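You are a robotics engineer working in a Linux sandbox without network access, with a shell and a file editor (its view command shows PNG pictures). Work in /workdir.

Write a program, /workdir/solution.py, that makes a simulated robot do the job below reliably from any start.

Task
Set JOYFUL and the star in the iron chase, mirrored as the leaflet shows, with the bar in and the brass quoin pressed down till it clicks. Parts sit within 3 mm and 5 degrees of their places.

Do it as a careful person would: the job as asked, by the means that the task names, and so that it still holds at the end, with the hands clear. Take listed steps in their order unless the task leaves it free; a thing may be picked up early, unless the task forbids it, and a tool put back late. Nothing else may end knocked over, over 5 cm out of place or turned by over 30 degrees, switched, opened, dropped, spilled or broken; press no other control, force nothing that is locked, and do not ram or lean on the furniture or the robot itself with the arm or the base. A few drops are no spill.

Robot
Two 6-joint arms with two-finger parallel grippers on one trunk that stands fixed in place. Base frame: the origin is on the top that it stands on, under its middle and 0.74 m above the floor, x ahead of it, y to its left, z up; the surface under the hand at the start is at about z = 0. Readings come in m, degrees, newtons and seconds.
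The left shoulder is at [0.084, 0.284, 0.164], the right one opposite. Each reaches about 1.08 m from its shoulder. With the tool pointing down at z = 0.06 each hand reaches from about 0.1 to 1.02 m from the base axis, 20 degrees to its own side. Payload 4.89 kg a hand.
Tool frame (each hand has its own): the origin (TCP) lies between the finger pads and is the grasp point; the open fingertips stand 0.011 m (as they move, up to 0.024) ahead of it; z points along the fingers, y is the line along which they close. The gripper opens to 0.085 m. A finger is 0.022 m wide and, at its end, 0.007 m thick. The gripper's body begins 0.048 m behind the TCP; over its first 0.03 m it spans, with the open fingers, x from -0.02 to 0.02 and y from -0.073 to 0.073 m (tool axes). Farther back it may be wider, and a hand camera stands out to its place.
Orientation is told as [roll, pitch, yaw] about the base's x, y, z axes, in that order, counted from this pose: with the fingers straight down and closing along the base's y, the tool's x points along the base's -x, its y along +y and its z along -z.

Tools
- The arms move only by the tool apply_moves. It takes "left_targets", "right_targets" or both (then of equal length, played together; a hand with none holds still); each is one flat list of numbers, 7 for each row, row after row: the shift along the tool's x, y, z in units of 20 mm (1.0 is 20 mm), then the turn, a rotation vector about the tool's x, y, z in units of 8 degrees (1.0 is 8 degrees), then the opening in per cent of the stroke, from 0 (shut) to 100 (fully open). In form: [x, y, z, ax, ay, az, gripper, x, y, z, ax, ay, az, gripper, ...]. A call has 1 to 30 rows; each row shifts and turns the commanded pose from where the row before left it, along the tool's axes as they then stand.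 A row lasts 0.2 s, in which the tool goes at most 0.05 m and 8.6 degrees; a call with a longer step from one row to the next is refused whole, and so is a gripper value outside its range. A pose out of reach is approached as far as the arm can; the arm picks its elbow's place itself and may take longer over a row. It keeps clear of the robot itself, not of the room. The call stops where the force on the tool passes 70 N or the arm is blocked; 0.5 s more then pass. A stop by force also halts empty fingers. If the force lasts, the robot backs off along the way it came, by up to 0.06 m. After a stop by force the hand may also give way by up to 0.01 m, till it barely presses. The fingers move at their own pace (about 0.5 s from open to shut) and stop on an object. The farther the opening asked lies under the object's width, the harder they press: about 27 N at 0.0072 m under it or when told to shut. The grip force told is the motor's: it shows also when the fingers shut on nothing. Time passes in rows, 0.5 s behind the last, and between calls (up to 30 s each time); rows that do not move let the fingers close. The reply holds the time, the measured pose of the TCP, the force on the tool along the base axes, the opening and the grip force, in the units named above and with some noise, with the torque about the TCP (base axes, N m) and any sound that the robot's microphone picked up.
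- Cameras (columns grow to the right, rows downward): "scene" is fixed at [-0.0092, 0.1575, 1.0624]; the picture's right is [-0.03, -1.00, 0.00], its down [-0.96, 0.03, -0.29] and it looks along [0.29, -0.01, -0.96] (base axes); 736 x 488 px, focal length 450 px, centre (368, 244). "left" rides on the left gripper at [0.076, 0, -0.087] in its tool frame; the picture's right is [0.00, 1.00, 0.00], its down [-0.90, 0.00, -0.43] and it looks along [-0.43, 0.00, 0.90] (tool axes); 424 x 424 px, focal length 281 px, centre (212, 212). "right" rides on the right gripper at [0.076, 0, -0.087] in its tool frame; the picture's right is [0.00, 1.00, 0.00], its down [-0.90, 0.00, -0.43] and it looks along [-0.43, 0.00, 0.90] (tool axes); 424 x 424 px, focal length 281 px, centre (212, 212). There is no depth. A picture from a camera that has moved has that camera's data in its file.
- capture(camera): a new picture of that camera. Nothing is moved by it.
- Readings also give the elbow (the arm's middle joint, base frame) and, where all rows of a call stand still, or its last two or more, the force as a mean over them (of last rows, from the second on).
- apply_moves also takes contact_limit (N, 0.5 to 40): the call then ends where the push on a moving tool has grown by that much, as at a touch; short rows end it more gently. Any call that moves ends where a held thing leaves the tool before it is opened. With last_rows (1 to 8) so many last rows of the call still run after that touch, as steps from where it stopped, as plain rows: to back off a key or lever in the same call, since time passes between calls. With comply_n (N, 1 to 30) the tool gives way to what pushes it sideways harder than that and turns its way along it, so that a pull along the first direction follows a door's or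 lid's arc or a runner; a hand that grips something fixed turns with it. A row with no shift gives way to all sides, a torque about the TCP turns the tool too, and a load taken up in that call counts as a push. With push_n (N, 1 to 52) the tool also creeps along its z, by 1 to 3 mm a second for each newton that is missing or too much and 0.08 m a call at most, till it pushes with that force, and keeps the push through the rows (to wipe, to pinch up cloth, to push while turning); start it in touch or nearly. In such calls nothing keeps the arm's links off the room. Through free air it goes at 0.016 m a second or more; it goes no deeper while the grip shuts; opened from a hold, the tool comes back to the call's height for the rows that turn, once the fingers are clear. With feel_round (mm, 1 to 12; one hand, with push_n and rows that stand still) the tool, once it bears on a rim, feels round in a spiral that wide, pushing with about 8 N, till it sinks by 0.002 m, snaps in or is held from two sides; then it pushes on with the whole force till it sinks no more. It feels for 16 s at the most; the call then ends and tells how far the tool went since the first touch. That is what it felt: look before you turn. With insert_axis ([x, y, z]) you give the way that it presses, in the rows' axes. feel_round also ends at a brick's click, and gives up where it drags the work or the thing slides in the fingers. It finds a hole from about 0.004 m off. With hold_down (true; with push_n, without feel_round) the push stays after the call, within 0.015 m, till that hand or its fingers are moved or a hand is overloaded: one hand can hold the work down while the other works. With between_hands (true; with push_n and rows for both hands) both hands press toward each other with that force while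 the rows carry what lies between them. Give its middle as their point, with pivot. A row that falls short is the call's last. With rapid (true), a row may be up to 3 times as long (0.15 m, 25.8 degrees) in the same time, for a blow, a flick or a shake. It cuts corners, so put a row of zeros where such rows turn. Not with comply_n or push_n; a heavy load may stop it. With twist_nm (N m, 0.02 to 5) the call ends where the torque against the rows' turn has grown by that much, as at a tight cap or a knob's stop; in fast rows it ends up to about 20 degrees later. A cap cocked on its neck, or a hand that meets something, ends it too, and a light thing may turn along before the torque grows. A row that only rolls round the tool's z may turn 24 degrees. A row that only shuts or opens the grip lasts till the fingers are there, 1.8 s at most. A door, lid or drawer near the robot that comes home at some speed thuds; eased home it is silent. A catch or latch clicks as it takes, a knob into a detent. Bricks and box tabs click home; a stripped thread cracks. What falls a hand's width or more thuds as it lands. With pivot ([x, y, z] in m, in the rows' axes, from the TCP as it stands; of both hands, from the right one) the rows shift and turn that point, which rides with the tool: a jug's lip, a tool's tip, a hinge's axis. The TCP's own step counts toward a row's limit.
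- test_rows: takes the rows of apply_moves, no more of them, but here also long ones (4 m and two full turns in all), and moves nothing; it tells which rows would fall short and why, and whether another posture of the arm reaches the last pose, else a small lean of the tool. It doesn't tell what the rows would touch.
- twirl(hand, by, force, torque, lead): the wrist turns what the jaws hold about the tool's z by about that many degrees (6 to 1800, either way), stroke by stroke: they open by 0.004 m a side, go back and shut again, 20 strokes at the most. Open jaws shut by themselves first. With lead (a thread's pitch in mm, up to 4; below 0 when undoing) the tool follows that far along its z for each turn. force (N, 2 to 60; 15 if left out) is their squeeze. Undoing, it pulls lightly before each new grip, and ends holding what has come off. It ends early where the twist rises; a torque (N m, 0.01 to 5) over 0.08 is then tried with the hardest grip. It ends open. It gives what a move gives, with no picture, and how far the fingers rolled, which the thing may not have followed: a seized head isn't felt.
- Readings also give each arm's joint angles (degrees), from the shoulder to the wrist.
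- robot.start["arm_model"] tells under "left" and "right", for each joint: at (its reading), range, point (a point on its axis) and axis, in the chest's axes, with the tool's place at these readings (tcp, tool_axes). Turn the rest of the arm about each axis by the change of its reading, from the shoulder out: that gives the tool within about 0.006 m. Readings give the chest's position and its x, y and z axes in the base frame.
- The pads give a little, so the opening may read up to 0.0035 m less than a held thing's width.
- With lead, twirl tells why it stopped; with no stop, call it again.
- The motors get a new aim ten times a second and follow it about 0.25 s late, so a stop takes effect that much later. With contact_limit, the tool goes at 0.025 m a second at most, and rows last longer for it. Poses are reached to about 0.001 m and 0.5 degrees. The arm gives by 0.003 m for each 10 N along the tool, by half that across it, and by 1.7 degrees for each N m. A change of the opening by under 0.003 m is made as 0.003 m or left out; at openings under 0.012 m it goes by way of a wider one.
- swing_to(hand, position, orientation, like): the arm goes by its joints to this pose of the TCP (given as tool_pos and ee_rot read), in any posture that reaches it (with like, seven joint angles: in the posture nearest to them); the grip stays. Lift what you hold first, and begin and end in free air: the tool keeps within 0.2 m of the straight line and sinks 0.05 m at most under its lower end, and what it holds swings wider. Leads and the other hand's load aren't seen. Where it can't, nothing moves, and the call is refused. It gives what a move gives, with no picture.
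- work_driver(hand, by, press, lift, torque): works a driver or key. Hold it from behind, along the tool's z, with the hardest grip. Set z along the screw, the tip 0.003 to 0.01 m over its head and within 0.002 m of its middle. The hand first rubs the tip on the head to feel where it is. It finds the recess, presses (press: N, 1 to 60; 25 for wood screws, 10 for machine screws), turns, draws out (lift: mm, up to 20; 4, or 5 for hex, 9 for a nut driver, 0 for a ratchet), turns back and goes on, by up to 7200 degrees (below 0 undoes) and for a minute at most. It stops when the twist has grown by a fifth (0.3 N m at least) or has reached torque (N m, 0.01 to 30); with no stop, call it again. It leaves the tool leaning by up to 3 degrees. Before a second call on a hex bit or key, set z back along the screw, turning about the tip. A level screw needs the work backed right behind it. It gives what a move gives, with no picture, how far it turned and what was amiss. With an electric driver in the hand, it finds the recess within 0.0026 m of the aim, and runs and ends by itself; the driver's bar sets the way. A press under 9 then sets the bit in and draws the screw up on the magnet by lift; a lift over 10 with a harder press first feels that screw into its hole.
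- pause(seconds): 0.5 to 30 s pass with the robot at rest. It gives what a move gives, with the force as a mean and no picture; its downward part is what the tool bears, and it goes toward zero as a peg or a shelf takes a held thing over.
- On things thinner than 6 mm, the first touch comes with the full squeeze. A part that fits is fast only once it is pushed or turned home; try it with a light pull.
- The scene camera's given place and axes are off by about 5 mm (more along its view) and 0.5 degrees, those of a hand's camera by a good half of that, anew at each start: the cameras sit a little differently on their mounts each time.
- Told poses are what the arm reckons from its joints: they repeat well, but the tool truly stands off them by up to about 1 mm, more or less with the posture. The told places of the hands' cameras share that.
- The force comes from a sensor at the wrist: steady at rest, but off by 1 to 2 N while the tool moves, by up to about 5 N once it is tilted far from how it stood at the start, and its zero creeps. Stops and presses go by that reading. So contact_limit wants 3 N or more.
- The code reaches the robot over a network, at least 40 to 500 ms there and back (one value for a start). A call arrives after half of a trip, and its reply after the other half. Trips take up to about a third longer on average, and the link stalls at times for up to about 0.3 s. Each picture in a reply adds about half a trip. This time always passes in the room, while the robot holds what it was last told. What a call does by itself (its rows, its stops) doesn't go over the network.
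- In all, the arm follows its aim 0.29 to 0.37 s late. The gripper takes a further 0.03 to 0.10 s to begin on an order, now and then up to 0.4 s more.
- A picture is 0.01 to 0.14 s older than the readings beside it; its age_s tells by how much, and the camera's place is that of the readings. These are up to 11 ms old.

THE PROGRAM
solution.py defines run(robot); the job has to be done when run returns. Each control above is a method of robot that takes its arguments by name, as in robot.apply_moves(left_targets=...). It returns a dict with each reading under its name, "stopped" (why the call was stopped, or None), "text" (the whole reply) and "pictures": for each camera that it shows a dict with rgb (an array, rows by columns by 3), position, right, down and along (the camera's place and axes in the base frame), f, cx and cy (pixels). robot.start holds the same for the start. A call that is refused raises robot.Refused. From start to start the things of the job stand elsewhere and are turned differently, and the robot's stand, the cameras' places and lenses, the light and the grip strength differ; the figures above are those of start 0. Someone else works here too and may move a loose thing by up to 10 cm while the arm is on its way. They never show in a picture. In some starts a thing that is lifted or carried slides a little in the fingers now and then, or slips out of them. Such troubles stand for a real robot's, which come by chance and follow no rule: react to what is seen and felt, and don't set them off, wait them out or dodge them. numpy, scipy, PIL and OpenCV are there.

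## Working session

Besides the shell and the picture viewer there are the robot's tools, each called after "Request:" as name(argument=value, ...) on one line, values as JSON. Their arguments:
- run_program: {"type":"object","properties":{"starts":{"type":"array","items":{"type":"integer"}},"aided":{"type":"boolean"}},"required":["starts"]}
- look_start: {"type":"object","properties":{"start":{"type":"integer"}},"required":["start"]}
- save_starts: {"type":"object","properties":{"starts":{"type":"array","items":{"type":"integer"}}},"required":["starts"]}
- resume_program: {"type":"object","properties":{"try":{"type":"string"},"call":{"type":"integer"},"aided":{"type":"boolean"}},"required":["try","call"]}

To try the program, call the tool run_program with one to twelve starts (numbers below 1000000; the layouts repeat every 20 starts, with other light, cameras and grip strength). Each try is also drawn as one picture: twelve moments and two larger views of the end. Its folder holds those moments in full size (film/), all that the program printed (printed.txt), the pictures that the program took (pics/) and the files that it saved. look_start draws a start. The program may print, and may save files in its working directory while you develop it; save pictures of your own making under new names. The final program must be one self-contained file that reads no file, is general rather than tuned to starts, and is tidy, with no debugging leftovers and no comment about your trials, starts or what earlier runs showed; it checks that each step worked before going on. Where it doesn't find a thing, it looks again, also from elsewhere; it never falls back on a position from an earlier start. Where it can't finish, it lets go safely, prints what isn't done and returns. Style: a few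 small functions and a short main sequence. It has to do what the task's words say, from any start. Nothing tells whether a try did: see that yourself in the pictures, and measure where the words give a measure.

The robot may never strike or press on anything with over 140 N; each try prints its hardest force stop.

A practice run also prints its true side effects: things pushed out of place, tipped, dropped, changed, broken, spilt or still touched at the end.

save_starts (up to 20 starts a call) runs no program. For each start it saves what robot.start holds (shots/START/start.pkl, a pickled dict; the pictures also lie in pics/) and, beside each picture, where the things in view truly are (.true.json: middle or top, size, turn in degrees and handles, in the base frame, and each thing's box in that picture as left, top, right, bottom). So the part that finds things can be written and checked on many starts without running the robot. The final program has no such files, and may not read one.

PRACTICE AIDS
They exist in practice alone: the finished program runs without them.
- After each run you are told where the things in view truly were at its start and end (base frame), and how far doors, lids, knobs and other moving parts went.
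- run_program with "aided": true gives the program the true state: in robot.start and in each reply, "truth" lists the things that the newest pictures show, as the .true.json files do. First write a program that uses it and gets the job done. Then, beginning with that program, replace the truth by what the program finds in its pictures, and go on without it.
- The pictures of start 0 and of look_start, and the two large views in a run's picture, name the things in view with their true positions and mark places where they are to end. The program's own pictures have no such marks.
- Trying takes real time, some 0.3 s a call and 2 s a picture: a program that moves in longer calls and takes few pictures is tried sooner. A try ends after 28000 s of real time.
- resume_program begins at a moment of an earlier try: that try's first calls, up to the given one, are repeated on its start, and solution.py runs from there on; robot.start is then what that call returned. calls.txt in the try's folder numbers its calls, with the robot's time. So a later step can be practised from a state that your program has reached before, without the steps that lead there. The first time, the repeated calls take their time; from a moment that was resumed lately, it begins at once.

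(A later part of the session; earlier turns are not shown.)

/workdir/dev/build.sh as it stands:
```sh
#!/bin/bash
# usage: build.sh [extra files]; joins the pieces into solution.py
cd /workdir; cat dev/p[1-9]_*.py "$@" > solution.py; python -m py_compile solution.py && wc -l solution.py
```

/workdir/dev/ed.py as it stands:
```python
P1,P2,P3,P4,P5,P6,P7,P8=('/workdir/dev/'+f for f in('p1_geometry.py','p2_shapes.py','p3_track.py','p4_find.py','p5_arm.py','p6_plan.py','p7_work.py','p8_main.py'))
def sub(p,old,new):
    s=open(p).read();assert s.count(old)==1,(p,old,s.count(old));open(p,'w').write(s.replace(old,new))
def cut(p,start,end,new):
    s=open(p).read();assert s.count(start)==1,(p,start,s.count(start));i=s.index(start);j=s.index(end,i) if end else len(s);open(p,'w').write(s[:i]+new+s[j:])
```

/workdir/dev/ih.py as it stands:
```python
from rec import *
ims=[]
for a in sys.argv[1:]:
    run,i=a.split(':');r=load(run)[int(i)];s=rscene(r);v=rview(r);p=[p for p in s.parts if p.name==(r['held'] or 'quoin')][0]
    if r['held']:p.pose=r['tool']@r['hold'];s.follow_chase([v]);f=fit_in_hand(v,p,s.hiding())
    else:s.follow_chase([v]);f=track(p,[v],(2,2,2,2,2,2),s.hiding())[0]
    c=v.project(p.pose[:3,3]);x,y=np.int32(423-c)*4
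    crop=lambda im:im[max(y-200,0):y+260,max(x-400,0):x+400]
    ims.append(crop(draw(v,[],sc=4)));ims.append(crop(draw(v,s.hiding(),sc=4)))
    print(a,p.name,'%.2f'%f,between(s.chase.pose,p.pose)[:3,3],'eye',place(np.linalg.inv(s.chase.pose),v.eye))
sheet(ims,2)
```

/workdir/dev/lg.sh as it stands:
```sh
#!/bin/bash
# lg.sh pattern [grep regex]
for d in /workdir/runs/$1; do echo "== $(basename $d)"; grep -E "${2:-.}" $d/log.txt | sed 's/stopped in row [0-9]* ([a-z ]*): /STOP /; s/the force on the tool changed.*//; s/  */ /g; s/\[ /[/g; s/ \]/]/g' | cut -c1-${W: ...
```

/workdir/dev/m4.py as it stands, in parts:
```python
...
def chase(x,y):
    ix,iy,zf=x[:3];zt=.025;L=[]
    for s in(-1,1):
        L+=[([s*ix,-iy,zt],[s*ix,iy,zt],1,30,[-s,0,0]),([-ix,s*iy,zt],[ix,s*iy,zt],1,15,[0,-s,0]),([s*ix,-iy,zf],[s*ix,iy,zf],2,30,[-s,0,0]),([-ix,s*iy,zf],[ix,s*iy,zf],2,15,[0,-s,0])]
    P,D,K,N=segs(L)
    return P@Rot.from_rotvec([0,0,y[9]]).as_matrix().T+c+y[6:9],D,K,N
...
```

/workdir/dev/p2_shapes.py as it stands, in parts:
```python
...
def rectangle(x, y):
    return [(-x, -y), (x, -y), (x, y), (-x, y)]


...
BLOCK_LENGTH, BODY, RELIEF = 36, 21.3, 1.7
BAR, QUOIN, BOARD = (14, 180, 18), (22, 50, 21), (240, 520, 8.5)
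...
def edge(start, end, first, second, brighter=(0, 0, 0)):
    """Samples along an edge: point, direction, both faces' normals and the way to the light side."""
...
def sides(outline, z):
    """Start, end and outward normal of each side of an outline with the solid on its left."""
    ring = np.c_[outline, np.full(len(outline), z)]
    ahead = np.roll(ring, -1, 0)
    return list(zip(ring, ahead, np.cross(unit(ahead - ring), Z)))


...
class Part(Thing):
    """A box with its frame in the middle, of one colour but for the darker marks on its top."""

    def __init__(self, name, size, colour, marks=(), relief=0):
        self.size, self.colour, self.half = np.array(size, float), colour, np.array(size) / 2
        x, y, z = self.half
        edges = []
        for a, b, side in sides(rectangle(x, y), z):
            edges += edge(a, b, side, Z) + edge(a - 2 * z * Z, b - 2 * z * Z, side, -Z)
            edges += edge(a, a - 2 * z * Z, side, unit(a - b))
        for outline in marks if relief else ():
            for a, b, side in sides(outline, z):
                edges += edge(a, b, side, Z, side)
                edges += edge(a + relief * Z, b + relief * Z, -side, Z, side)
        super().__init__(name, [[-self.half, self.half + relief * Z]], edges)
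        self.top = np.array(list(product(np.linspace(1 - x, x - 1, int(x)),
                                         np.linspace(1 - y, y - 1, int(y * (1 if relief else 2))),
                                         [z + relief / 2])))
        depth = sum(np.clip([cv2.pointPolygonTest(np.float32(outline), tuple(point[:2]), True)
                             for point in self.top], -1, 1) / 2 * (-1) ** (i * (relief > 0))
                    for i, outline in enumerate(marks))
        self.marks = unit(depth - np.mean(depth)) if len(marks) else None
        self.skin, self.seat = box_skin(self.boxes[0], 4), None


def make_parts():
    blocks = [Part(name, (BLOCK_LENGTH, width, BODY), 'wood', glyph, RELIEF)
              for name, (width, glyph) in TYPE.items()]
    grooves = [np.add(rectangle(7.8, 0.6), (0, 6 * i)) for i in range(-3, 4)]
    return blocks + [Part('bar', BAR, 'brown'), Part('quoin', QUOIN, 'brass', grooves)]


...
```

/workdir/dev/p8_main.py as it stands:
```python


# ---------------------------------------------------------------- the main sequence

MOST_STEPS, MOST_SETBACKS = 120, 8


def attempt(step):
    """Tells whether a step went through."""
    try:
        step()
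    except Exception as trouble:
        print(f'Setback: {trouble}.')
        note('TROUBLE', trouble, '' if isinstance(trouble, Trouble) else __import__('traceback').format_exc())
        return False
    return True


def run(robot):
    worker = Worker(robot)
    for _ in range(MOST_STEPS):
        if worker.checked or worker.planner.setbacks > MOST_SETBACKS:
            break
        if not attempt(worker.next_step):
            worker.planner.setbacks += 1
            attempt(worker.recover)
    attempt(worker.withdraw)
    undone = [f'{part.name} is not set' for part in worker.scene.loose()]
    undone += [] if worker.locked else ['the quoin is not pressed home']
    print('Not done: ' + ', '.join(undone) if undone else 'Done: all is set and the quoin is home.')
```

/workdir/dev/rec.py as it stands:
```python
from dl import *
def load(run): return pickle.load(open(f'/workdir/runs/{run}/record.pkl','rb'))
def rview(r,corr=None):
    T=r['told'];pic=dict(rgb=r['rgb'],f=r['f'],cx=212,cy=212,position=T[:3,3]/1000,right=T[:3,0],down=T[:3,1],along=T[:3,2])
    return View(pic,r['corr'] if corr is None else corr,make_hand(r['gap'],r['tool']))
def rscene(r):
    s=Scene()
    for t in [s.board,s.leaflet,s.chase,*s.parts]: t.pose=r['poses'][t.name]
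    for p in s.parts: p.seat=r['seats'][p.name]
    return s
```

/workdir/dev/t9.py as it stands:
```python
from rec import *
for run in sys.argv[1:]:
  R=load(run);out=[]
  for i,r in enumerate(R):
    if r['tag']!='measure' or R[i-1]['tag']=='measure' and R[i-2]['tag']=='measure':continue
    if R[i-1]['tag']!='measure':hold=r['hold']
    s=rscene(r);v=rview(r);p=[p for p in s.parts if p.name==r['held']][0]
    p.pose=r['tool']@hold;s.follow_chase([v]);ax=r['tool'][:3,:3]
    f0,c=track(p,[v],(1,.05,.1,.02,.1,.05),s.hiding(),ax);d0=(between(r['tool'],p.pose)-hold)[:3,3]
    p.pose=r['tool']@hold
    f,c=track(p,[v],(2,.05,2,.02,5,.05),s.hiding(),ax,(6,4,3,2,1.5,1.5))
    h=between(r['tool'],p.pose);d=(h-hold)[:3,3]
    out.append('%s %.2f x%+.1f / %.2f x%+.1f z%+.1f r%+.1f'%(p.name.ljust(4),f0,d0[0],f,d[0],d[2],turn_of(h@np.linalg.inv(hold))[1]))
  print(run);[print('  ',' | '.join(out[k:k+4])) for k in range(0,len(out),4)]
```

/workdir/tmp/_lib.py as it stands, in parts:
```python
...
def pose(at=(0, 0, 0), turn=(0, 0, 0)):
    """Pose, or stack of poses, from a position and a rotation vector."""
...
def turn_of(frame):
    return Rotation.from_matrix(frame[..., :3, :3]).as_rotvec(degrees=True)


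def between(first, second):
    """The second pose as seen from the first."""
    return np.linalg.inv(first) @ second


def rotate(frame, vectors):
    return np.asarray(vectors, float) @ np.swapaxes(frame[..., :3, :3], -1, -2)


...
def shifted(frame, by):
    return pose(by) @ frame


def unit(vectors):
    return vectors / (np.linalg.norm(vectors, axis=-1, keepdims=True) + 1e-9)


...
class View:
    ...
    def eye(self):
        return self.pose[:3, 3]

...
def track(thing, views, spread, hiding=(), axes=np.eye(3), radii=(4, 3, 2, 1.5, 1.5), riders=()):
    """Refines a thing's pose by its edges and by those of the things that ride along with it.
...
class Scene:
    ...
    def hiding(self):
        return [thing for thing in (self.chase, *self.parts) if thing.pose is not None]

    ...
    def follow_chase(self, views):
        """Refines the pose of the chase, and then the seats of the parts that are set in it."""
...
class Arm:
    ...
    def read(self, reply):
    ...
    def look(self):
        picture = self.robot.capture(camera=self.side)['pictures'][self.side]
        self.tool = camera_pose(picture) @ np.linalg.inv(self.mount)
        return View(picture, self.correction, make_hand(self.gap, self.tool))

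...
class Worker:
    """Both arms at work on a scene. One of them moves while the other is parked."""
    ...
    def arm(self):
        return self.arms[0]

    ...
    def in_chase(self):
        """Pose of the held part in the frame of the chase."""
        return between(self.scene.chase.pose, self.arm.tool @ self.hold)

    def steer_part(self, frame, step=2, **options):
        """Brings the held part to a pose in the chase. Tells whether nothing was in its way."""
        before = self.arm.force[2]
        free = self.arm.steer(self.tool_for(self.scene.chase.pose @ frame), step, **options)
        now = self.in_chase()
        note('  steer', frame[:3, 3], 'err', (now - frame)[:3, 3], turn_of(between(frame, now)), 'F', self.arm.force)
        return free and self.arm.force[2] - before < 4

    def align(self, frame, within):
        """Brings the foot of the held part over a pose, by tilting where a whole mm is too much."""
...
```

```bash
cd /workdir; export OMP_NUM_THREADS=1; python dev/ih.py 016_start2:55 016_start2:56 016_start10:63 ; python dev/cq.py quoin; cat shots/1/pics/000_scene.true.json | python -c "
import json,sys
for t in json.load(sys.stdin)['things']:
    if any(k in t['name'] for k in ('quoin','bar','chase','star')): print(t)"
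```

```text
016_start2:55 quoin 0.78 [-24.93   1.72  42.23] eye [ 44.69   1.68 152.16]
016_start2:56 quoin 0.87 [-27.97   1.94  27.08] eye [ 37.81   1.92 139.35]
016_start10:63 quoin 0.95 [-25.43  -0.44  12.78] eye [-99.49   0.26 169.92]
[22. 50. 22. 50. 21.] rms 0.663 dz [ 1.4 -1.4  1.   0.4  1.7  0.8  1.9  1.8  0.6 -2.8  1.3  0.8  0.7  0.9]
[22.   50.   22.   50.   19.09] rms 0.336 dz [1.8 1.3 1.2 0.7 1.7 1.1 1.9 2.1 0.9 0.8 1.6 1.3 1.  1.3]
[22.   49.64 22.   49.56 18.9 ] rms 0.327 dz [2.6 1.7 2.  1.2 2.5 1.6 3.  2.4 1.7 1.2 2.4 1.8 1.8 1.9]
[False, True, False, True, False, True, False, True, False, True, False, True, False, True]
{'name': 'star block', 'centre': [0.308, 0.01, 0.02], 'size': [0.034, 0.036, 0.023], 'yaw': 107.0, 'tilt': 0, 'foot_top_z': [0.008, 0.031], 'box': [377, 235, 394, 254]}
{'name': 'spacing bar', 'centre': [0.329, -0.125, 0.017], 'size': [0.18, 0.014, 0.018], 'yaw': -61.0, 'tilt': 0, 'foot_top_z': [0.008, 0.026], 'box': [406, 222, 473, 258]}
{'name': 'brass quoin', 'centre': [0.358, 0.01, 0.019], 'size': [0.05, 0.022, 0.021], 'yaw': 80.0, 'tilt': 0, 'foot_top_z': [0.008, 0.029], 'box': [376, 218, 397, 232]}
```

View /workdir/tmp/a.png

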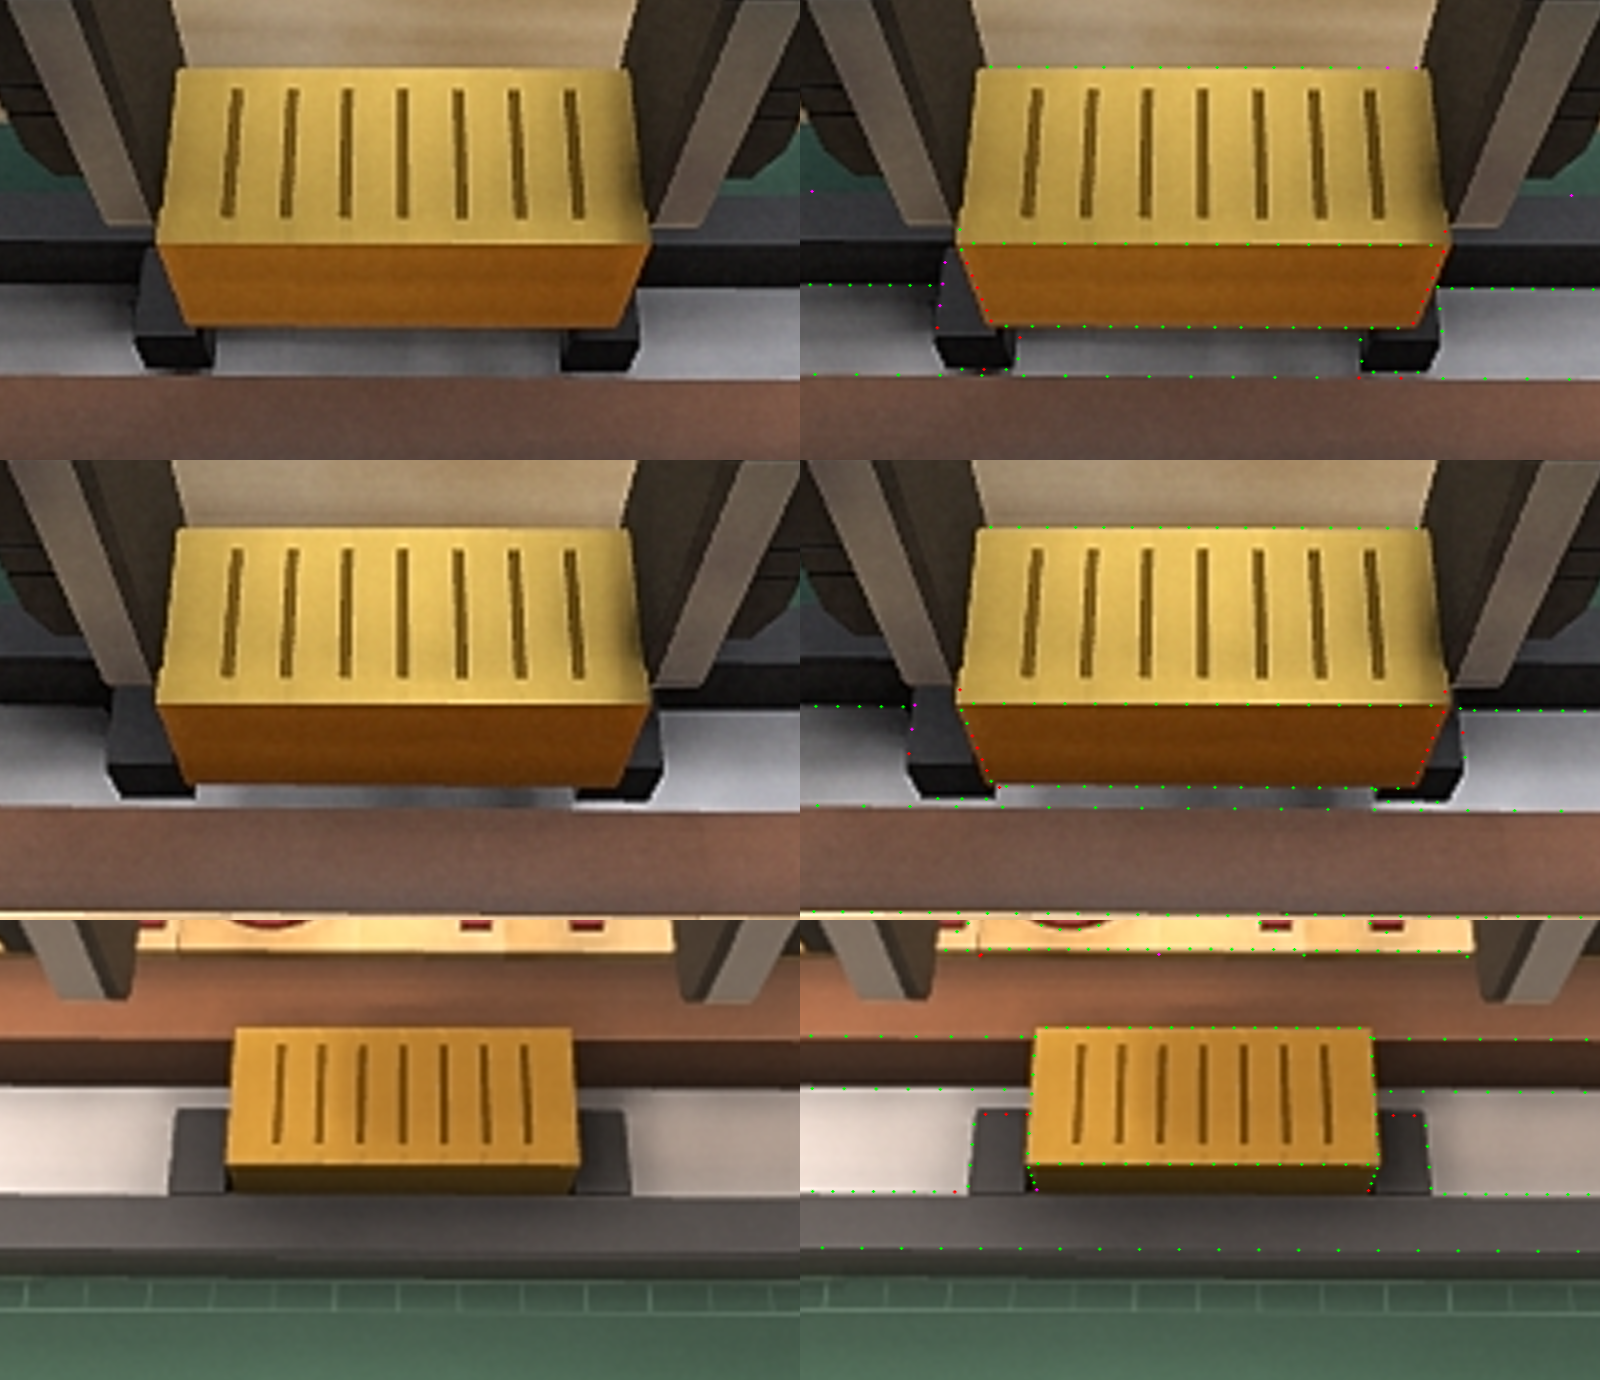

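```bash
cd /workdir; cat dev/x_exp.py | head -60; ls runs/016_start2 | head; grep -n "" runs/016_start2/calls.txt | sed -n '1,5p;215,275p' | cut -c1-150; grep -h -A0 -o '{"name": "[a-z ]*chase"[^}]*}' shots/1/pics/*.true.json | head -3; python - <<'E'
import json
for c in ('scene','left','right'):
    for t in json.load(open(f'/workdir/shots/1/pics/000_{c}.true.json'))['things']:
        if 'chase' in t['name'] or 'board' in t['name']: print(t)
E
```

```text
def note(*args):
    with open('log.txt', 'a') as f, np.printoptions(precision=2, suppress=True, linewidth=250):
        print(*args, file=f)


def run(robot):
    a=Arm(robot,'right')
    note(robot.start['arm_model']['right'])
    def rep(tag):
        e=(a.tool-a.aim)[:3,3];r=turn_of(a.tool@np.linalg.inv(a.aim))
        note(tag,'z%.0f'%a.aim[2,3],e,r,a.reply['right_joint angles'])
    a.move(raised(a.aim,400));a.move(a.parking)
    top=pointing((200,-100,130),0)
    a.move(pointing((300,-100,300)));a.move(top,rest=2);rep('top')
    for i in range(8): a.move(shifted(a.aim,-1*Z),1,1);rep('down1')
    for i in range(3): a.move(shifted(a.aim,-4*Z),1,1);rep('down4')
    for d in (X,Y):
        for s in (1,-1):
            for i in range(5): a.move(shifted(a.aim,.4*s*d),1,1);rep('side%s'%(s*d))
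    for i in range(4): a.move(shifted(a.aim,-1*Z),1,1);rep('down1')
    for i in range(2): a.play([a.aim]*5);rep('still')
    note(a.reply['text'])
calls.txt
film
film.png
log.txt
pics
printed.txt
record.pkl
solution.py
1:1 1.4 s apply_moves
2:2 2.5 s apply_moves
3:3 4.2 s apply_moves
4:4 5.3 s apply_moves
5:5 5.5 s capture
215:215 337.3 s apply_moves
216:216 337.5 s test_rows
217:217 341.5 s apply_moves
218:218 341.6 s capture
219:219 343.7 s apply_moves
220:220 345.9 s apply_moves
221:221 346.1 s capture
222:222 347.8 s apply_moves
223:223 349.0 s apply_moves
224:224 350.2 s apply_moves
225:225 352.8 s apply_moves
226:226 354.2 s apply_moves
227:227 355.8 s apply_moves
228:228 357.6 s apply_moves
229:229 359.2 s apply_moves
230:230 361.6 s apply_moves
231:231 361.7 s capture
232:232 363.1 s test_rows
233:233 364.3 s apply_moves
234:234 364.6 s test_rows
235:235 370.4 s apply_moves
236:236 370.5 s capture
237:237 372.2 s apply_moves
238:238 374.9 s apply_moves
239:239 376.1 s apply_moves
240:240 377.9 s apply_moves
241:241 378.3 s test_rows
242:242 384.9 s apply_moves
243:243 385.1 s capture
244:244 387.2 s apply_moves
245:245 388.4 s apply_moves
246:246 390.6 s apply_moves
247:247 390.7 s capture
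248:248 392.5 s apply_moves
249:249 393.7 s apply_moves
250:250 396.1 s apply_moves
251:251 398.5 s apply_moves
252:252 398.7 s capture
253:253 400.4 s apply_moves
254:254 401.6 s apply_moves
255:255 403.8 s apply_moves
256:256 404.0 s capture
257:257 405.7 s apply_moves
258:258 406.9 s apply_moves
259:259 408.1 s apply_moves
260:260 410.8 s apply_moves
261:261 413.2 s apply_moves
262:262 413.4 s capture
263:263 415.3 s apply_moves
264:264 417.5 s apply_moves
265:265 417.6 s capture
266:266 419.4 s apply_moves
267:267 420.6 s apply_moves
268:268 421.9 s apply_moves
269:269 424.4 s apply_moves
270:270 426.0 s apply_moves
271:271 427.8 s apply_moves
272:272 429.0 s apply_moves
273:273 431.4 s apply_moves
274:274 432.8 s apply_moves
275:275 433.0 s test_rows
```

```bash
cd /workdir/dev; export OMP_NUM_THREADS=1; python t9.py 016_start2 016_start6 016_start10 016_start11 > ../tmp/t9_before.txt & python - <<'E'
from ed import *
import time; time.sleep(5)
sub(P2,'''    """A box with its frame in the middle, of one colour but for the darker marks on its top."""

    def __init__(self, name, size, colour, marks=(), relief=0):''','''    """A box with its frame in the middle, of one colour but for the darker marks on its top.

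    Its sides end at a bevel around its foot.
    """

    def __init__(self, name, size, colour, bevel, marks=(), relief=0):''')
sub(P2,'''        edges = []
        for a, b, side in sides(rectangle(x, y), z):
            edges += edge(a, b, side, Z) + edge(a - 2 * z * Z, b - 2 * z * Z, side, -Z)
            edges += edge(a, a - 2 * z * Z, side, unit(a - b))''','''        edges, down = [], (bevel - 2 * z) * Z
        for a, b, side in sides(rectangle(x, y), z):
            edges += edge(a, b, side, Z) + edge(a + down, b + down, side, -Z)
            edges += edge(a, a + down, side, unit(a - b))''')
sub(P2,"'wood', glyph, RELIEF)","'wood', 1, glyph, RELIEF)")
sub(P2,"Part('bar', BAR, 'brown'), Part('quoin', QUOIN, 'brass', grooves)","Part('bar', BAR, 'brown', 1), Part('quoin', QUOIN, 'brass', 2, grooves)")
E
python t9.py 016_start2 016_start6 016_start10 016_start11 > ../tmp/t9_after.txt; wait; cat ../tmp/t9_before.txt | cut -c1-200; echo; cat ../tmp/t9_after.txt | cut -c1-200; cd ..; for r in 016_start2 016_start10 016_start11; do grep -n capture runs/$r/calls.txt | awk 'NR>=56 && NR<=64{printf "%d:%s ",NR-2,$1}'; echo; done
```

```text
016_start2
   J    0.75 x+0.6 / 0.75 x+0.3 z+0.5 r-0.1 | J    0.68 x+0.6 / 0.69 x+0.2 z+0.5 r+0.1 | O    0.50 x+0.5 / 0.54 x+0.9 z-0.0 r+2.2 | O    0.57 x+0.5 / 0.58 x+0.8 z+0.1 r+2.0
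   Y    0.62 x-1.1 / 0.70 x-0.3 z-1.3 r-1.9 | Y    0.63 x-1.1 / 0.75 x-0.5 z-0.9 r-1.6 | F    0.69 x-0.6 / 0.71 x-0.5 z-0.2 r-1.3 | F    0.57 x-0.6 / 0.63 x-0.3 z-0.5 r-2.1
   U    0.74 x+0.6 / 0.74 x+0.6 z+0.0 r-0.1 | U    0.75 x+0.6 / 0.75 x+0.6 z-0.0 r-0.1 | L    0.74 x-1.2 / 0.82 x-0.6 z-1.4 r-0.8 | L    0.71 x-1.2 / 0.81 x-0.3 z-1.4 r+0.0
   star 0.70 x-1.0 / 0.82 x-0.4 z-1.3 r-1.3 | star 0.77 x-1.0 / 0.88 x-0.3 z-1.0 r-0.4 | bar  0.75 x+0.8 / 0.78 x+0.6 z-0.6 r+0.6 | bar  0.69 x+0.8 / 0.24 x-0.2 z-0.6 r+14.2
   quoin 0.61 x+0.6 / 0.78 x+0.2 z-0.1 r-2.2 | quoin 0.61 x+0.6 / 0.81 x-0.0 z+0.3 r-2.1 | quoin 0.70 x-0.0 / 0.82 x+0.9 z-1.5 r+0.1 | quoin 0.69 x-0.2 / 0.83 x+0.3 z-1.0 r-1.3
   quoin 0.62 x-1.0 / 0.72 x-4.4 z+3.9 r-2.2 | quoin 0.57 x-1.0 / 0.69 x-4.3 z+3.8 r-2.2 | quoin 0.56 x+0.1 / 0.80 x-0.9 z+0.9 r-2.1 | quoin 0.54 x-0.1 / 0.82 x-0.9 z+0.8 r-2.2
016_start6
   J    0.74 x+0.3 / 0.76 x+0.4 z-0.2 r-0.7 | J    0.76 x+0.3 / 0.77 x+0.4 z-0.2 r-0.5 | O    0.67 x+0.6 / 0.76 x+1.3 z-1.4 r-0.4 | O    0.70 x+0.5 / 0.80 x+1.2 z-1.4 r-1.0
   Y    0.75 x-0.5 / 0.83 x-0.2 z-0.7 r-1.5 | Y    0.80 x-0.3 / 0.87 x+0.2 z-0.9 r-0.2 | F    0.63 x-0.5 / 0.65 x-1.0 z+0.8 r-0.1 | F    0.56 x-0.6 / 0.57 x-0.8 z+0.3 r-0.4
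   U    0.44 x-1.2 / 0.59 x+0.2 z-2.0 r+0.9 | U    0.42 x-1.2 / 0.57 x+0.2 z-2.0 r+0.9 | L    0.72 x+0.2 / 0.76 x-0.3 z+0.4 r-0.9 | L    0.63 x+0.1 / 0.67 x-0.3 z+0.4 r-1.0
   star 0.74 x+0.4 / 0.76 x+0.5 z-0.3 r-0.5 | star 0.69 x+0.3 / 0.81 x+0.8 z-1.0 r-1.7 | bar  0.55 x-1.1 / 0.58 x-1.3 z+0.6 r-0.5 | bar  0.74 x-1.2 / 0.56 x+0.1 z-6.3 r+2.8
   quoin 0.54 x-0.7 / 0.83 x-0.5 z-0.6 r-2.5 | quoin 0.60 x-0.1 / 0.78 x-1.1 z+0.1 r-3.3
016_start10
   J    0.76 x-0.3 / 0.90 x-0.5 z+0.3 r+1.4 | J    0.65 x+0.8 / 0.87 x-0.6 z+2.5 r-0.3 | J    0.59 x+0.4 / 0.74 x-1.2 z+1.8 r-1.7 | J    0.61 x+0.4 / 0.74 x-1.0 z+1.5 r-1.8
   O    0.69 x-0.1 / 0.79 x+0.7 z-1.4 r-0.3 | O    0.67 x-0.1 / 0.79 x+0.7 z-1.5 r-0.4 | Y    0.64 x-0.7 / 0.81 x+0.4 z-1.7 r-1.6 | Y    0.62 x-0.7 / 0.74 x+0.2 z-1.3 r-1.5
   F    0.75 x-1.4 / 0.80 x-1.4 z-0.2 r-1.0 | F    0.75 x-1.4 / 0.78 x-1.4 z-0.1 r-1.1 | U    0.67 x+0.5 / 0.73 x+0.5 z-0.3 r-1.5 | U    0.73 x+0.6 / 0.80 x+1.1 z-0.8 r-0.2
   L    0.78 x-1.6 / 0.82 x-1.4 z-0.3 r-1.0 | L    0.70 x-1.6 / 0.72 x-1.4 z-0.4 r-1.1 | star 0.77 x+0.2 / 0.87 x+0.3 z-0.3 r-1.0 | star 0.80 x+0.4 / 0.94 x+1.1 z-1.2 r-0.2
   bar  0.80 x-1.1 / 0.92 x-1.3 z-0.8 r+0.9 | bar  0.84 x-1.1 / 0.97 x-1.3 z-1.0 r+1.0 | quoin 0.51 x+0.4 / 0.71 x-0.8 z+1.2 r-2.2 | quoin 0.59 x+0.4 / 0.63 x+5.9 z-10.7 r-5.6
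016_start11
   J    0.82 x+0.5 / 0.88 x-0.1 z+0.6 r-1.1 | J    0.80 x+0.5 / 0.86 x-0.1 z+0.6 r-1.0 | O    0.64 x+0.3 / 0.77 x+1.1 z-1.4 r-0.7 | O    0.64 x+0.3 / 0.77 x+1.1 z-1.4 r-0.7
   Y    0.78 x+0.2 / 0.78 x+0.1 z+0.3 r+0.3 | Y    0.74 x+0.3 / 0.77 x+0.2 z+0.2 r+0.0 | F    0.67 x-0.8 / 0.78 x-1.0 z+0.3 r+1.9 | F    0.70 x+0.4 / 0.91 x+1.5 z-1.6 r+1.3
   F    0.74 x+1.1 / 0.77 x+0.3 z+1.2 r-0.3 | F    0.68 x+1.0 / 0.69 x+0.6 z+0.5 r-0.5 | U    0.67 x+0.6 / 0.68 x+0.2 z+0.5 r-0.6 | U    0.69 x+0.6 / 0.70 x-0.0 z+0.6 r-0.8
   L    0.66 x+0.3 / 0.66 x+0.2 z-0.1 r-0.5 | L    0.71 x+0.3 / 0.71 x+0.2 z+0.1 r-0.6 | star 0.82 x+0.7 / 0.85 x+1.1 z-0.7 r-0.1 | star 0.72 x+0.7 / 0.77 x+1.3 z-1.2 r-0.8
   bar  0.61 x+1.2 / 0.61 x+1.2 z-0.4 r-0.5 | bar  0.83 x+1.2 / 0.88 x+1.1 z-0.4 r+0.7 | quoin 0.73 x+1.1 / 0.80 x+0.6 z+0.2 r-1.5 | quoin 0.69 x+1.1 / 0.78 x-0.3 z+1.4 r-2.2

016_start2
   J    0.72 x+0.7 / 0.76 x+1.0 z-0.2 r+1.1 | J    0.66 x+0.7 / 0.70 x+0.8 z+0.2 r+1.4 | O    0.49 x+0.5 / 0.52 x+1.3 z-0.3 r+2.8 | O    0.55 x+0.5 / 0.58 x+1.0 z-0.1 r+2.5
   Y    0.65 x-0.7 / 0.74 x+0.1 z-1.4 r-0.6 | Y    0.66 x-0.7 / 0.77 x+0.1 z-1.3 r-0.5 | F    0.70 x-0.3 / 0.75 x+0.3 z-0.9 r-0.3 | F    0.65 x-0.3 / 0.67 x+0.2 z-0.9 r-0.5
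   U    0.73 x+0.7 / 0.76 x+0.9 z-0.3 r+0.6 | U    0.75 x+0.7 / 0.78 x+1.0 z-0.4 r+0.6 | L    0.70 x-1.1 / 0.84 x-0.1 z-1.5 r+0.4 | L    0.72 x-1.2 / 0.81 x-0.3 z-1.4 r+0.1
   star 0.69 x-0.8 / 0.84 x-0.0 z-1.3 r-0.1 | star 0.76 x-0.8 / 0.90 x-0.0 z-1.2 r-0.0 | bar  0.75 x+0.8 / 0.78 x+0.6 z-0.6 r+0.6 | bar  0.69 x+0.8 / 0.24 x-0.2 z-0.6 r+14.2
   quoin 0.82 x+0.8 / 0.96 x+1.3 z-1.1 r-0.2 | quoin 0.81 x+0.8 / 0.97 x+1.4 z-1.2 r-0.2 | quoin 0.75 x-0.1 / 0.81 x+0.7 z-1.4 r-0.2 | quoin 0.76 x-0.1 / 0.86 x+0.6 z-1.3 r-0.5
   quoin 0.88 x-0.9 / 0.94 x-0.4 z-0.8 r+0.1 | quoin 0.82 x-0.9 / 0.92 x-0.3 z-0.9 r+0.1 | quoin 0.76 x+0.3 / 0.94 x+1.1 z-1.3 r-0.1 | quoin 0.75 x+0.3 / 0.97 x+1.2 z-1.5 r-0.2
016_start6
   J    0.72 x+0.5 / 0.76 x+0.9 z-0.8 r+0.0 | J    0.75 x+0.5 / 0.78 x+0.9 z-0.7 r+0.2 | O    0.64 x+0.7 / 0.75 x+1.5 z-1.5 r+0.1 | O    0.70 x+0.7 / 0.81 x+1.5 z-1.6 r-0.5
   Y    0.80 x-0.3 / 0.86 x+0.2 z-0.8 r-0.4 | Y    0.79 x-0.3 / 0.87 x+0.2 z-0.9 r-0.2 | F    0.64 x-0.2 / 0.67 x-0.3 z+0.2 r+1.2 | F    0.58 x-0.1 / 0.62 x-0.3 z+0.3 r+1.1
   U    0.41 x-1.4 / 0.58 x+0.5 z-2.3 r+1.3 | U    0.38 x-1.3 / 0.57 x+0.6 z-2.4 r+1.5 | L    0.77 x+0.3 / 0.80 x+0.7 z-0.6 r+0.1 | L    0.68 x+0.2 / 0.71 x+0.7 z-0.7 r+0.1
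   star 0.75 x+0.6 / 0.81 x+1.0 z-0.7 r+0.2 | star 0.73 x+0.7 / 0.80 x+1.2 z-1.0 r-0.2 | bar  0.57 x-1.1 / 0.59 x-1.1 z-0.1 r-0.2 | bar  0.75 x-1.1 / 0.57 x+0.1 z-6.2 r+2.7
   quoin 0.74 x-0.2 / 0.89 x+0.5 z-1.4 r-0.8 | quoin 0.69 x-0.3 / 0.92 x+0.4 z-1.5 r-1.5
016_start10
   J    0.59 x+0.4 / 0.77 x+1.5 z-1.7 r+0.4 | J    0.69 x+0.8 / 0.87 x-0.6 z+2.3 r-0.7 | J    0.71 x+0.3 / 0.79 x-0.9 z+1.9 r-0.1 | J    0.72 x+0.3 / 0.79 x-0.8 z+1.7 r-0.2
   O    0.68 x-0.0 / 0.78 x+0.7 z-1.3 r+0.2 | O    0.66 x-0.0 / 0.79 x+0.8 z-1.4 r+0.1 | Y    0.59 x-0.3 / 0.77 x+0.9 z-2.0 r-0.4 | Y    0.57 x-0.4 / 0.73 x+1.0 z-2.1 r-0.4
   F    0.75 x-1.2 / 0.84 x-0.4 z-1.1 r+0.0 | F    0.76 x-1.2 / 0.85 x-0.4 z-1.2 r+0.0 | U    0.74 x+0.5 / 0.78 x+0.7 z-0.4 r-0.8 | U    0.73 x+0.6 / 0.79 x+1.1 z-0.8 r-0.2
   L    0.76 x-1.4 / 0.85 x-0.5 z-1.2 r+0.2 | L    0.68 x-1.4 / 0.76 x-0.6 z-1.1 r+0.5 | star 0.81 x+0.4 / 0.94 x+1.0 z-1.0 r-0.3 | star 0.80 x+0.3 / 0.94 x+1.1 z-1.2 r-0.2
   bar  0.80 x-1.1 / 0.92 x-1.3 z-0.8 r+0.9 | bar  0.84 x-1.1 / 0.97 x-1.3 z-1.0 r+1.0 | quoin 0.72 x+0.7 / 0.83 x+1.4 z-1.2 r-0.1 | quoin 0.77 x+0.7 / 0.59 x+7.4 z-12.1 r-4.2
016_start11
   J    0.92 x+0.5 / 0.92 x+0.4 z+0.2 r-0.0 | J    0.88 x+0.5 / 0.88 x+0.5 z-0.0 r+0.1 | O    0.57 x+0.5 / 0.75 x+1.8 z-2.1 r+0.3 | O    0.58 x+0.5 / 0.75 x+1.8 z-2.1 r+0.3
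   Y    0.72 x+0.4 / 0.83 x+0.5 z+0.3 r+1.7 | Y    0.69 x+0.5 / 0.79 x+0.5 z+0.4 r+1.8 | F    0.43 x-0.7 / 0.67 x+0.3 z-1.1 r+5.2 | F    0.71 x-0.1 / 0.90 x+1.8 z-2.2 r+0.6
   F    0.80 x+1.3 / 0.82 x+1.1 z+0.5 r+0.7 | F    0.72 x+1.3 / 0.76 x+1.2 z+0.3 r+0.8 | U    0.73 x+0.6 / 0.74 x+0.7 z-0.1 r+0.2 | U    0.75 x+0.6 / 0.76 x+0.8 z-0.2 r+0.2
   L    0.65 x+0.4 / 0.67 x+0.6 z-0.3 r+0.6 | L    0.71 x+0.4 / 0.73 x+0.9 z-0.5 r+0.5 | star 0.78 x+0.8 / 0.87 x+1.5 z-0.9 r+0.5 | star 0.68 x+0.8 / 0.78 x+1.6 z-1.0 r+0.6
   bar  0.61 x+1.2 / 0.61 x+1.2 z-0.4 r-0.5 | bar  0.83 x+1.2 / 0.88 x+1.1 z-0.4 r+0.7 | quoin 0.91 x+1.2 / 0.97 x+1.5 z-0.7 r-0.1 | quoin 0.92 x+1.2 / 0.98 x+1.6 z-0.7 r-0.3
54:300:300 55:307:307 56:311:311 57:318:318 58:322:322 59:331:331 60:334:334 61:341:341 62:344:344 
54:307:307 55:320:320 56:328:328 57:332:332 58:335:335 59:338:338 60:343:343 61:350:350 62:353:353 
54:315:315 55:318:318 56:322:322 57:327:327 58:334:334 59:337:337 60:345:345 61:349:349 62:356:356 
```

```bash
cd /workdir; cat > dev/x_exp.py <<'E'


def note(*args):
    with open('log.txt', 'a') as f, np.printoptions(precision=2, suppress=True, linewidth=250):
        print(*args, file=f)


def restore(robot, run, i):
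    import pickle
    r = pickle.load(open(f'/workdir/runs/{run}/record.pkl', 'rb'))[i]
    start = dict(robot.start)
    first = pickle.load(open(f'/workdir/shots/{int(run.split("start")[1]) % 20}/start.pkl', 'rb'))
    note(list(start), list(start['pictures']))
    class R:
        def __getattr__(self, k): return getattr(robot, k)
    fake = R(); fake.start = first
    w = Worker(fake); s = w.scene
    for t in [s.board, s.leaflet, s.chase, *s.parts]: t.pose = r['poses'][t.name]
    for p in s.parts: p.seat = r['seats'][p.name]
    if w.arm.side != r['side']: w.arms.reverse()
    a = w.arm
    a.mount = between(r['tool'], r['told']); a.correction = r['corr']
    a.read(robot.pause(seconds=0.5)); a.aim = a.tool
    if r['held']:
        a.opening = 0; w.held = [p for p in s.parts if p.name == r['held']][0]; w.hold = r['hold']
    return w


def run(robot):
    x = robot.start['right_tool_pos']
    w = restore(robot, RUN, LOOK); a = w.arm; s = w.scene; p = w.held
    def rep(tag):
        c = w.in_chase()
        note(tag, c[:3, 3], 'F', rotate(np.linalg.inv(s.chase.pose), a.force), 'T', a.reply[a.side + '_wrist_torque'], 'lag', (a.tool - a.aim)[:3, 3], a.reply['stopped'])
    def go(by, tag):
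        a.aim = shifted(a.aim, by); a.read(robot.apply_moves(**rows(by))); rep(tag)
    def rows(by):
        goal = a.aim; a.aim = shifted(goal, -np.asarray(by)); r = a.rows([goal] * 4); a.aim = goal
        return r
    def both():
        v = a.look(); s.follow_chase([v]); h = w.hold; p.pose = a.tool @ h
        f = track(p, [v], (2, .05, 2, .02, 5, .05), s.hiding(), a.tool[:3, :3], (6, 4, 3, 2, 1.5, 1.5))[0]
        w.hold = between(a.tool, p.pose)
        note('free fit', f, (w.hold - h)[:3, 3], turn_of(w.hold @ np.linalg.inv(h)), 'camera side', (v.eye - p.pose[:3, 3]))
    turn = np.eye(4); turn[:3, :3] = np.round(w.in_chase()[:3, :3])
    at = lambda x, y, z: pose((x, y, z + 10.5)) @ turn
    both(); w.steer_part(at(-31, 0, 16)); both(); w.steer_part(at(-31, 0, 15))
    rep('start')
    f0 = a.force.copy()
    for i in range(7):
        go(-Z, 'down on wall')
        if a.force[2] - f0[2] > 5: break
    w.steer_part(at(-31, 0, 15)); w.steer_part(at(-28, 0, 14)); rep('free'); f0 = a.force.copy()
    for i in range(7):
        go(X, 'to bar')
        if a.force[0] - f0[0] < -3: break
    go(-X, 'back'); both()
    w.align(at(w.in_chase()[0, 3], 1.5, 13), (1, .4)); f0 = a.force.copy()
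    for i in range(11):
        go(-Z, 'down on lug')
        if a.force[2] - f0[2] > 12: break
    for i in range(2): go(-Y, 'aside')
    for i in range(10):
        go(-Z, 'down')
        if a.force[2] - f0[2] > 8: break
    both()
E
(echo; echo "RUN, LOOK = '016_start2', 55") > tmp/cfg.py; bash dev/build.sh dev/x_exp.py tmp/cfg.py; grep -h "press" runs/01[3-6]*/log.txt
```

```text
1600 solution.py
 312 press -8.0 29.01540965400318 [-0.6  0.1  0.4]  []
 312 press -7.0 27.91546401277516 [-0.7  0.2  0.4]  []
 312 press -6.0 26.915386872194944 [-0.7 -0.1  0. ]  []
 313 press -5.0 25.91537911763443 [-0.5 -0.1  0.2]  []
 313 press -4.0 24.815417812084902 [-0.3  0.   0.5]  []
 314 press -3.0 23.715417897445164 [ 0.  -0.2  0.5]  []
 314 press -2.0 22.815425799446125 [ 0.  -0.5  0.4]  []
 315 press -1.0 21.81542587704635 [ 0.3 -0.1  1. ]  []
 315 press 0.0 20.61543380232738 [0.1 0.  1. ]  []
 316 press 1.0 20.515441642248156 [-0.4 -0.5  4.5]  []
 317 press 2.0 20.515488083499122 [-0.7 -0.9  6.8]  []
 317 press 3.0 20.41555747727883 [-1.6  1.   9.3]  []
 318 press 4.0 20.315642535380043 [-1.7 -1.8 12.9]  []
 319 press 5.0 20.315634703219295 [-2.6  0.4 12.3]  []
 320 press 6.0 20.315650367540798 [-2.5 -2.6 15.4]  []
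 323 press 7.0 19.31544173536843 [-2.9 -6.8 33. ]  []
 325 press 8.0 19.31549600878015 [ -5.8 -10.   50.9]  []
 632 press 20 33.9 [-4.6 -2.7 18.8] True None
 733 press 20 33.800000000000004 [-2.9  4.9 20.7] True None
1032 press 20 34.0 [-4.1 -4.7 19.8] True None
 707 press 20 33.7 [-2.1 -4.5 19.1] True None
```

Request:
resume_program(try="016_start2", call=307)

```text
start 2: the program ran to its end; ended at 541 s after 39 calls; force stops 0; side effects: forme quoin is still touched; picture: runs/017_start2/film.png
truly, at the start (base frame, m): letter j block middle [0.431, -0.001, 0.02], turned 72.0 degrees; letter o block middle [0.184, -0.226, 0.017], turned -90.0 degrees; letter y block middle [0.222, 0.14, 0.02], turned -101.0 degrees; letter f block middle [0.325, -0.24, 0.02], turned -10.0 degrees; letter u block middle [0.403, 0.246, 0.017], turned 31.0 degrees; letter l block middle [0.382, -0.236, 0.02], turned 68.0 degrees; star block middle [0.42, -0.151, 0.02], turned -56.0 degrees; spacing bar middle [0.363, -0.014, 0.017], turned -104.0 degrees; brass quoin middle [0.313, -0.189, 0.019], turned 174.0 degrees; greeting in type leaflet middle [0.606, 0.02, 0.133], turned -88.0 degrees; jute twine middle [0.63, -0.455, 0.037], turned 90.0 degrees; envelope pack middle [0.62, 0.465, 0.01], turned -83.0 degrees
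truly, at the end (base frame, m): letter j block middle [0.285, -0.106, 0.025], turned -90.0 degrees; letter o block middle [0.285, -0.082, 0.025], turned -90.0 degrees; letter y block middle [0.285, -0.054, 0.025], turned -90.0 degrees; letter f block middle [0.285, -0.029, 0.025], turned -90.0 degrees; letter u block middle [0.285, -0.004, 0.025], turned -90.0 degrees; letter l block middle [0.285, 0.021, 0.025], turned -90.0 degrees; star block middle [0.285, 0.049, 0.025], turned -90.0 degrees; spacing bar middle [0.26, -0.024, 0.022], turned -90.0 degrees; brass quoin middle [0.242, -0.024, 0.025], turned -89.0 degrees; iron chase middle [0.267, -0.024, 0.017], turned -90.0 degrees; letterpress board middle [0.316, -0.025, 0.004], turned -90.0 degrees; greeting in type leaflet middle [0.606, 0.02, 0.133], turned -88.0 degrees
```

```bash
cd /workdir; W=200 dev/lg.sh 017_start2
```

```text
== 017_start2
['stopped', 'text', 'time', 'left_tool_pos', 'left_ee_rot', 'left_contact_force', 'left_wrist_torque', 'left_finger_gap', 'left_grip_force', 'left_joint angles', 'left_elbow', 'right_tool_pos', 'right
chase fit 0.67 513 [265.53 -22.82 13.53] 0.41 moved [0.55 0.59 0.]
free fit 0.9534621313995808 [1.33 -0.01 -1.11] [0. -0.19 -0.] camera side [68.33 0.46 108.75]
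 steer [-31. 0. 26.5] err [0.02 -2.08 -0.49] [-0.1 -0.1 -0.] F [-0.7 -0.3 -1.6]
chase fit 0.72 441 [265.69 -22.83 13.54] 0.42 moved [0.16 -0. 0.]
free fit 0.9518860293666915 [-0. -0. -0.02] [0. -0.08 -0.] camera side [68.37 0.47 108.71]
 steer [-31. 0. 25.5] err [0.17 -1.47 -0.48] [-0.1 -0.18 -0.01] F [-1.1 -0.2 -1.8]
start [-30.83 -1.47 25.02] F [-1.1 -0.19 -1.8] T [0.01, -0.13, 0.01] lag [0.2 -0.5 -0.3] None
down on wall [-31.04 -1.57 24.22] F [-0.9 -0.39 -1.8] T [0.04, -0.11, 0.01] lag [0. -0.6 -0.1] None
down on wall [-30.84 -1.47 23.32] F [-1.11 -0.99 -0.4] T [0.09, -0.14, 0.01] lag [0.2 -0.5 0.] None
down on wall [-30.84 -1.47 23.32] F [-1.51 -1.49 2.6] T [0.07, -0.11, 0.01] lag [0.2 -0.5 1.] None
down on wall [-30.83 -1.37 23.32] F [-1.81 -1.69 5.4] T [0.01, -0.1, 0.0] lag [0.2 -0.4 2.] None
 steer [-31. 0. 25.5] err [-0.53 -0.17 -2.27] [-0.1 -0.18 -0.01] F [-0.3 -0.8 -0.6]
 steer [-28. 0. 24.5] err [-0.33 -0.49 -0.38] [-0.1 -0.18 -0.01] F [-1.5 0.2 -2.4]
free [-28.33 -0.49 24.12] F [-1.5 0.21 -2.4] T [-0.05, -0.18, 0.0] lag [-0.3 -0.5 -0.2] None
to bar [-27.62 0.21 24.02] F [-1.4 -0.59 -2.4] T [0.04, -0.18, -0.01] lag [-0.6 0.2 -0.3] None
to bar [-26.53 -0.2 24.02] F [-0.9 0.21 -2.1] T [-0.05, -0.11, 0.01] lag [-0.5 -0.2 -0.3] None
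to bar [-25.42 0.39 24.22] F [-0.9 -0.59 -2.3] T [0.07, -0.12, 0.0] lag [-0.4 0.4 -0.1] None
to bar [-24.42 0.08 24.12] F [-1.2 -0.29 -1.9] T [0.03, -0.14, 0.0] lag [-0.4 0.1 -0.2] None
to bar [-24.21 -0.13 24.41] F [-4. 0.33 -1.9] T [0.01, -0.09, -0.05] lag [-1.1 -0.1 0.1] None
to bar [-24.03 0.07 23.79] F [-7.81 -0.84 -0.8] T [-0.01, 0.08, -0.08] lag [-1.8 0.1 -0.5] None
back [-24.05 -0.03 24.] F [-4.2 0.03 -2.2] T [0.05, 0.02, -0.07] lag [-0.9 0. -0.3] None
chase fit 0.73 405 [265.75 -23.04 13.54] 0.44 moved [0.06 -0.22 0.]
free fit 0.991128908787633 [-0.14 -0.01 0.05] [0. -0.43 -0.] camera side [69.03 0.25 108.44]
 steer [-24.09 1.5 23.5] err [-0.17 -1.37 -0.2] [0.29 -0.21 -0.23] F [-5.8 -1.8 -1.1]
 align [-0.53 -1.03 -0.38] [0. -1. 0.] [0. 0. -0.] F [-6. -1.6 -0.9]
 align [-0.32 0.06 -0.38] [0. -1. 0.] [0. 0. -0.] F [-5.6 -1.9 -1.9]
down on lug [-24.42 2.05 22.62] F [-5.81 -1.86 -0.5] T [-0.04, -0.09, -0.11] lag [-1.5 -0.1 0.3] None
down on lug [-24.32 2.09 22.62] F [-6.13 -3.65 2.7] T [0.05, -0.02, -0.11] lag [-1.4 -0.1 1.3] None
down on lug [-24.42 1.69 22.62] F [-6.53 -4.25 5.5] T [0.03, 0.02, -0.1] lag [-1.5 -0.5 2.3] None
down on lug [-24.36 1.73 22.51] F [-7.34 -5.34 8.1] T [0.09, 0.01, -0.09] lag [-1.4 -0.5 3.2] None
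down on lug [-24.26 1.78 22.41] F [-7.74 -6.04 10.7] T [0.11, 0.07, -0.09] lag [-1.3 -0.5 4.1] None
aside [-24.22 1.42 22.12] F [-7.03 -4.15 9.6] T [0.19, 0.04, -0.11] lag [-1.3 0.1 3.8] None
aside [-24.19 0.28 20.73] F [-5.02 -2.26 4.3] T [0.16, 0.06, -0.07] lag [-1.3 0. 2.4] None
down [-23.9 -0.71 19.13] F [-6.03 -3.85 3.3] T [0.06, -0.05, -0.1] lag [-1. -0.9 1.8] None
down [-23.84 -0.8 17.02] F [-6.03 -3.35 0.7] T [-0.03, -0.04, -0.13] lag [-0.9 -0.9 0.7] None
down [-23.74 -0.8 15.92] F [-6.22 -2.75 0.9] T [-0.04, -0.05, -0.13] lag [-0.8 -0.9 0.6] None
down [-23.84 -0.9 14.62] F [-6.12 -2.55 0.5] T [-0.04, -0.03, -0.12] lag [-0.9 -1. 0.3] None
down [-23.74 -0.89 13.32] F [-5.92 -2.55 -0.7] T [-0.06, 0.03, -0.06] lag [-0.8 -1. -0.] None
down [-23.74 -0.69 12.62] F [-5.62 -2.76 -0.2] T [-0.06, 0.09, -0.05] lag [-0.8 -0.8 0.3] None
down [-23.68 -0.65 12.41] F [-6.32 -3.25 2.9] T [-0.05, 0.12, -0.06] lag [-0.7 -0.8 1.1] None
down [-23.58 -0.56 12.41] F [-7.13 -4.05 5.6] T [-0.05, 0.09, -0.06] lag [-0.6 -0.7 2.1] None
down [-23.48 -0.56 12.31] F [-7.53 -4.64 8.7] T [-0.07, 0.14, -0.08] lag [-0.5 -0.7 3.] None
chase fit 0.76 356 [266.91 -22.41 13.54] 0.41 moved [1.16 0.63 0.]
free fit 0.9407212307144893 [-0.1 -0. 0.06] [0. -0.28 -0.01] camera side [67.55 1.1 109.48]
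```

```bash
cd /workdir; ls runs/017_start2/pics | tail; python - <<'E'
import cv2,glob,numpy as np
fs=sorted(glob.glob('/workdir/runs/017_start2/pics/*right.png'))[-4:]
ims=[cv2.resize(cv2.imread(f)[::-1,::-1][110:230,112:312],None,fx=4,fy=4,interpolation=cv2.INTER_CUBIC) for f in fs]
ims=[(255*(i/255)**.6).astype('u1') for i in ims]
cv2.imwrite('/workdir/tmp/a.png',np.vstack([np.hstack(ims[:2]),np.hstack(ims[2:])]))
E
```

```text
352_right.json
352_right.png
354_right.json
354_right.png
357_right.json
357_right.png
372_right.json
372_right.png
393_right.json
393_right.png
```

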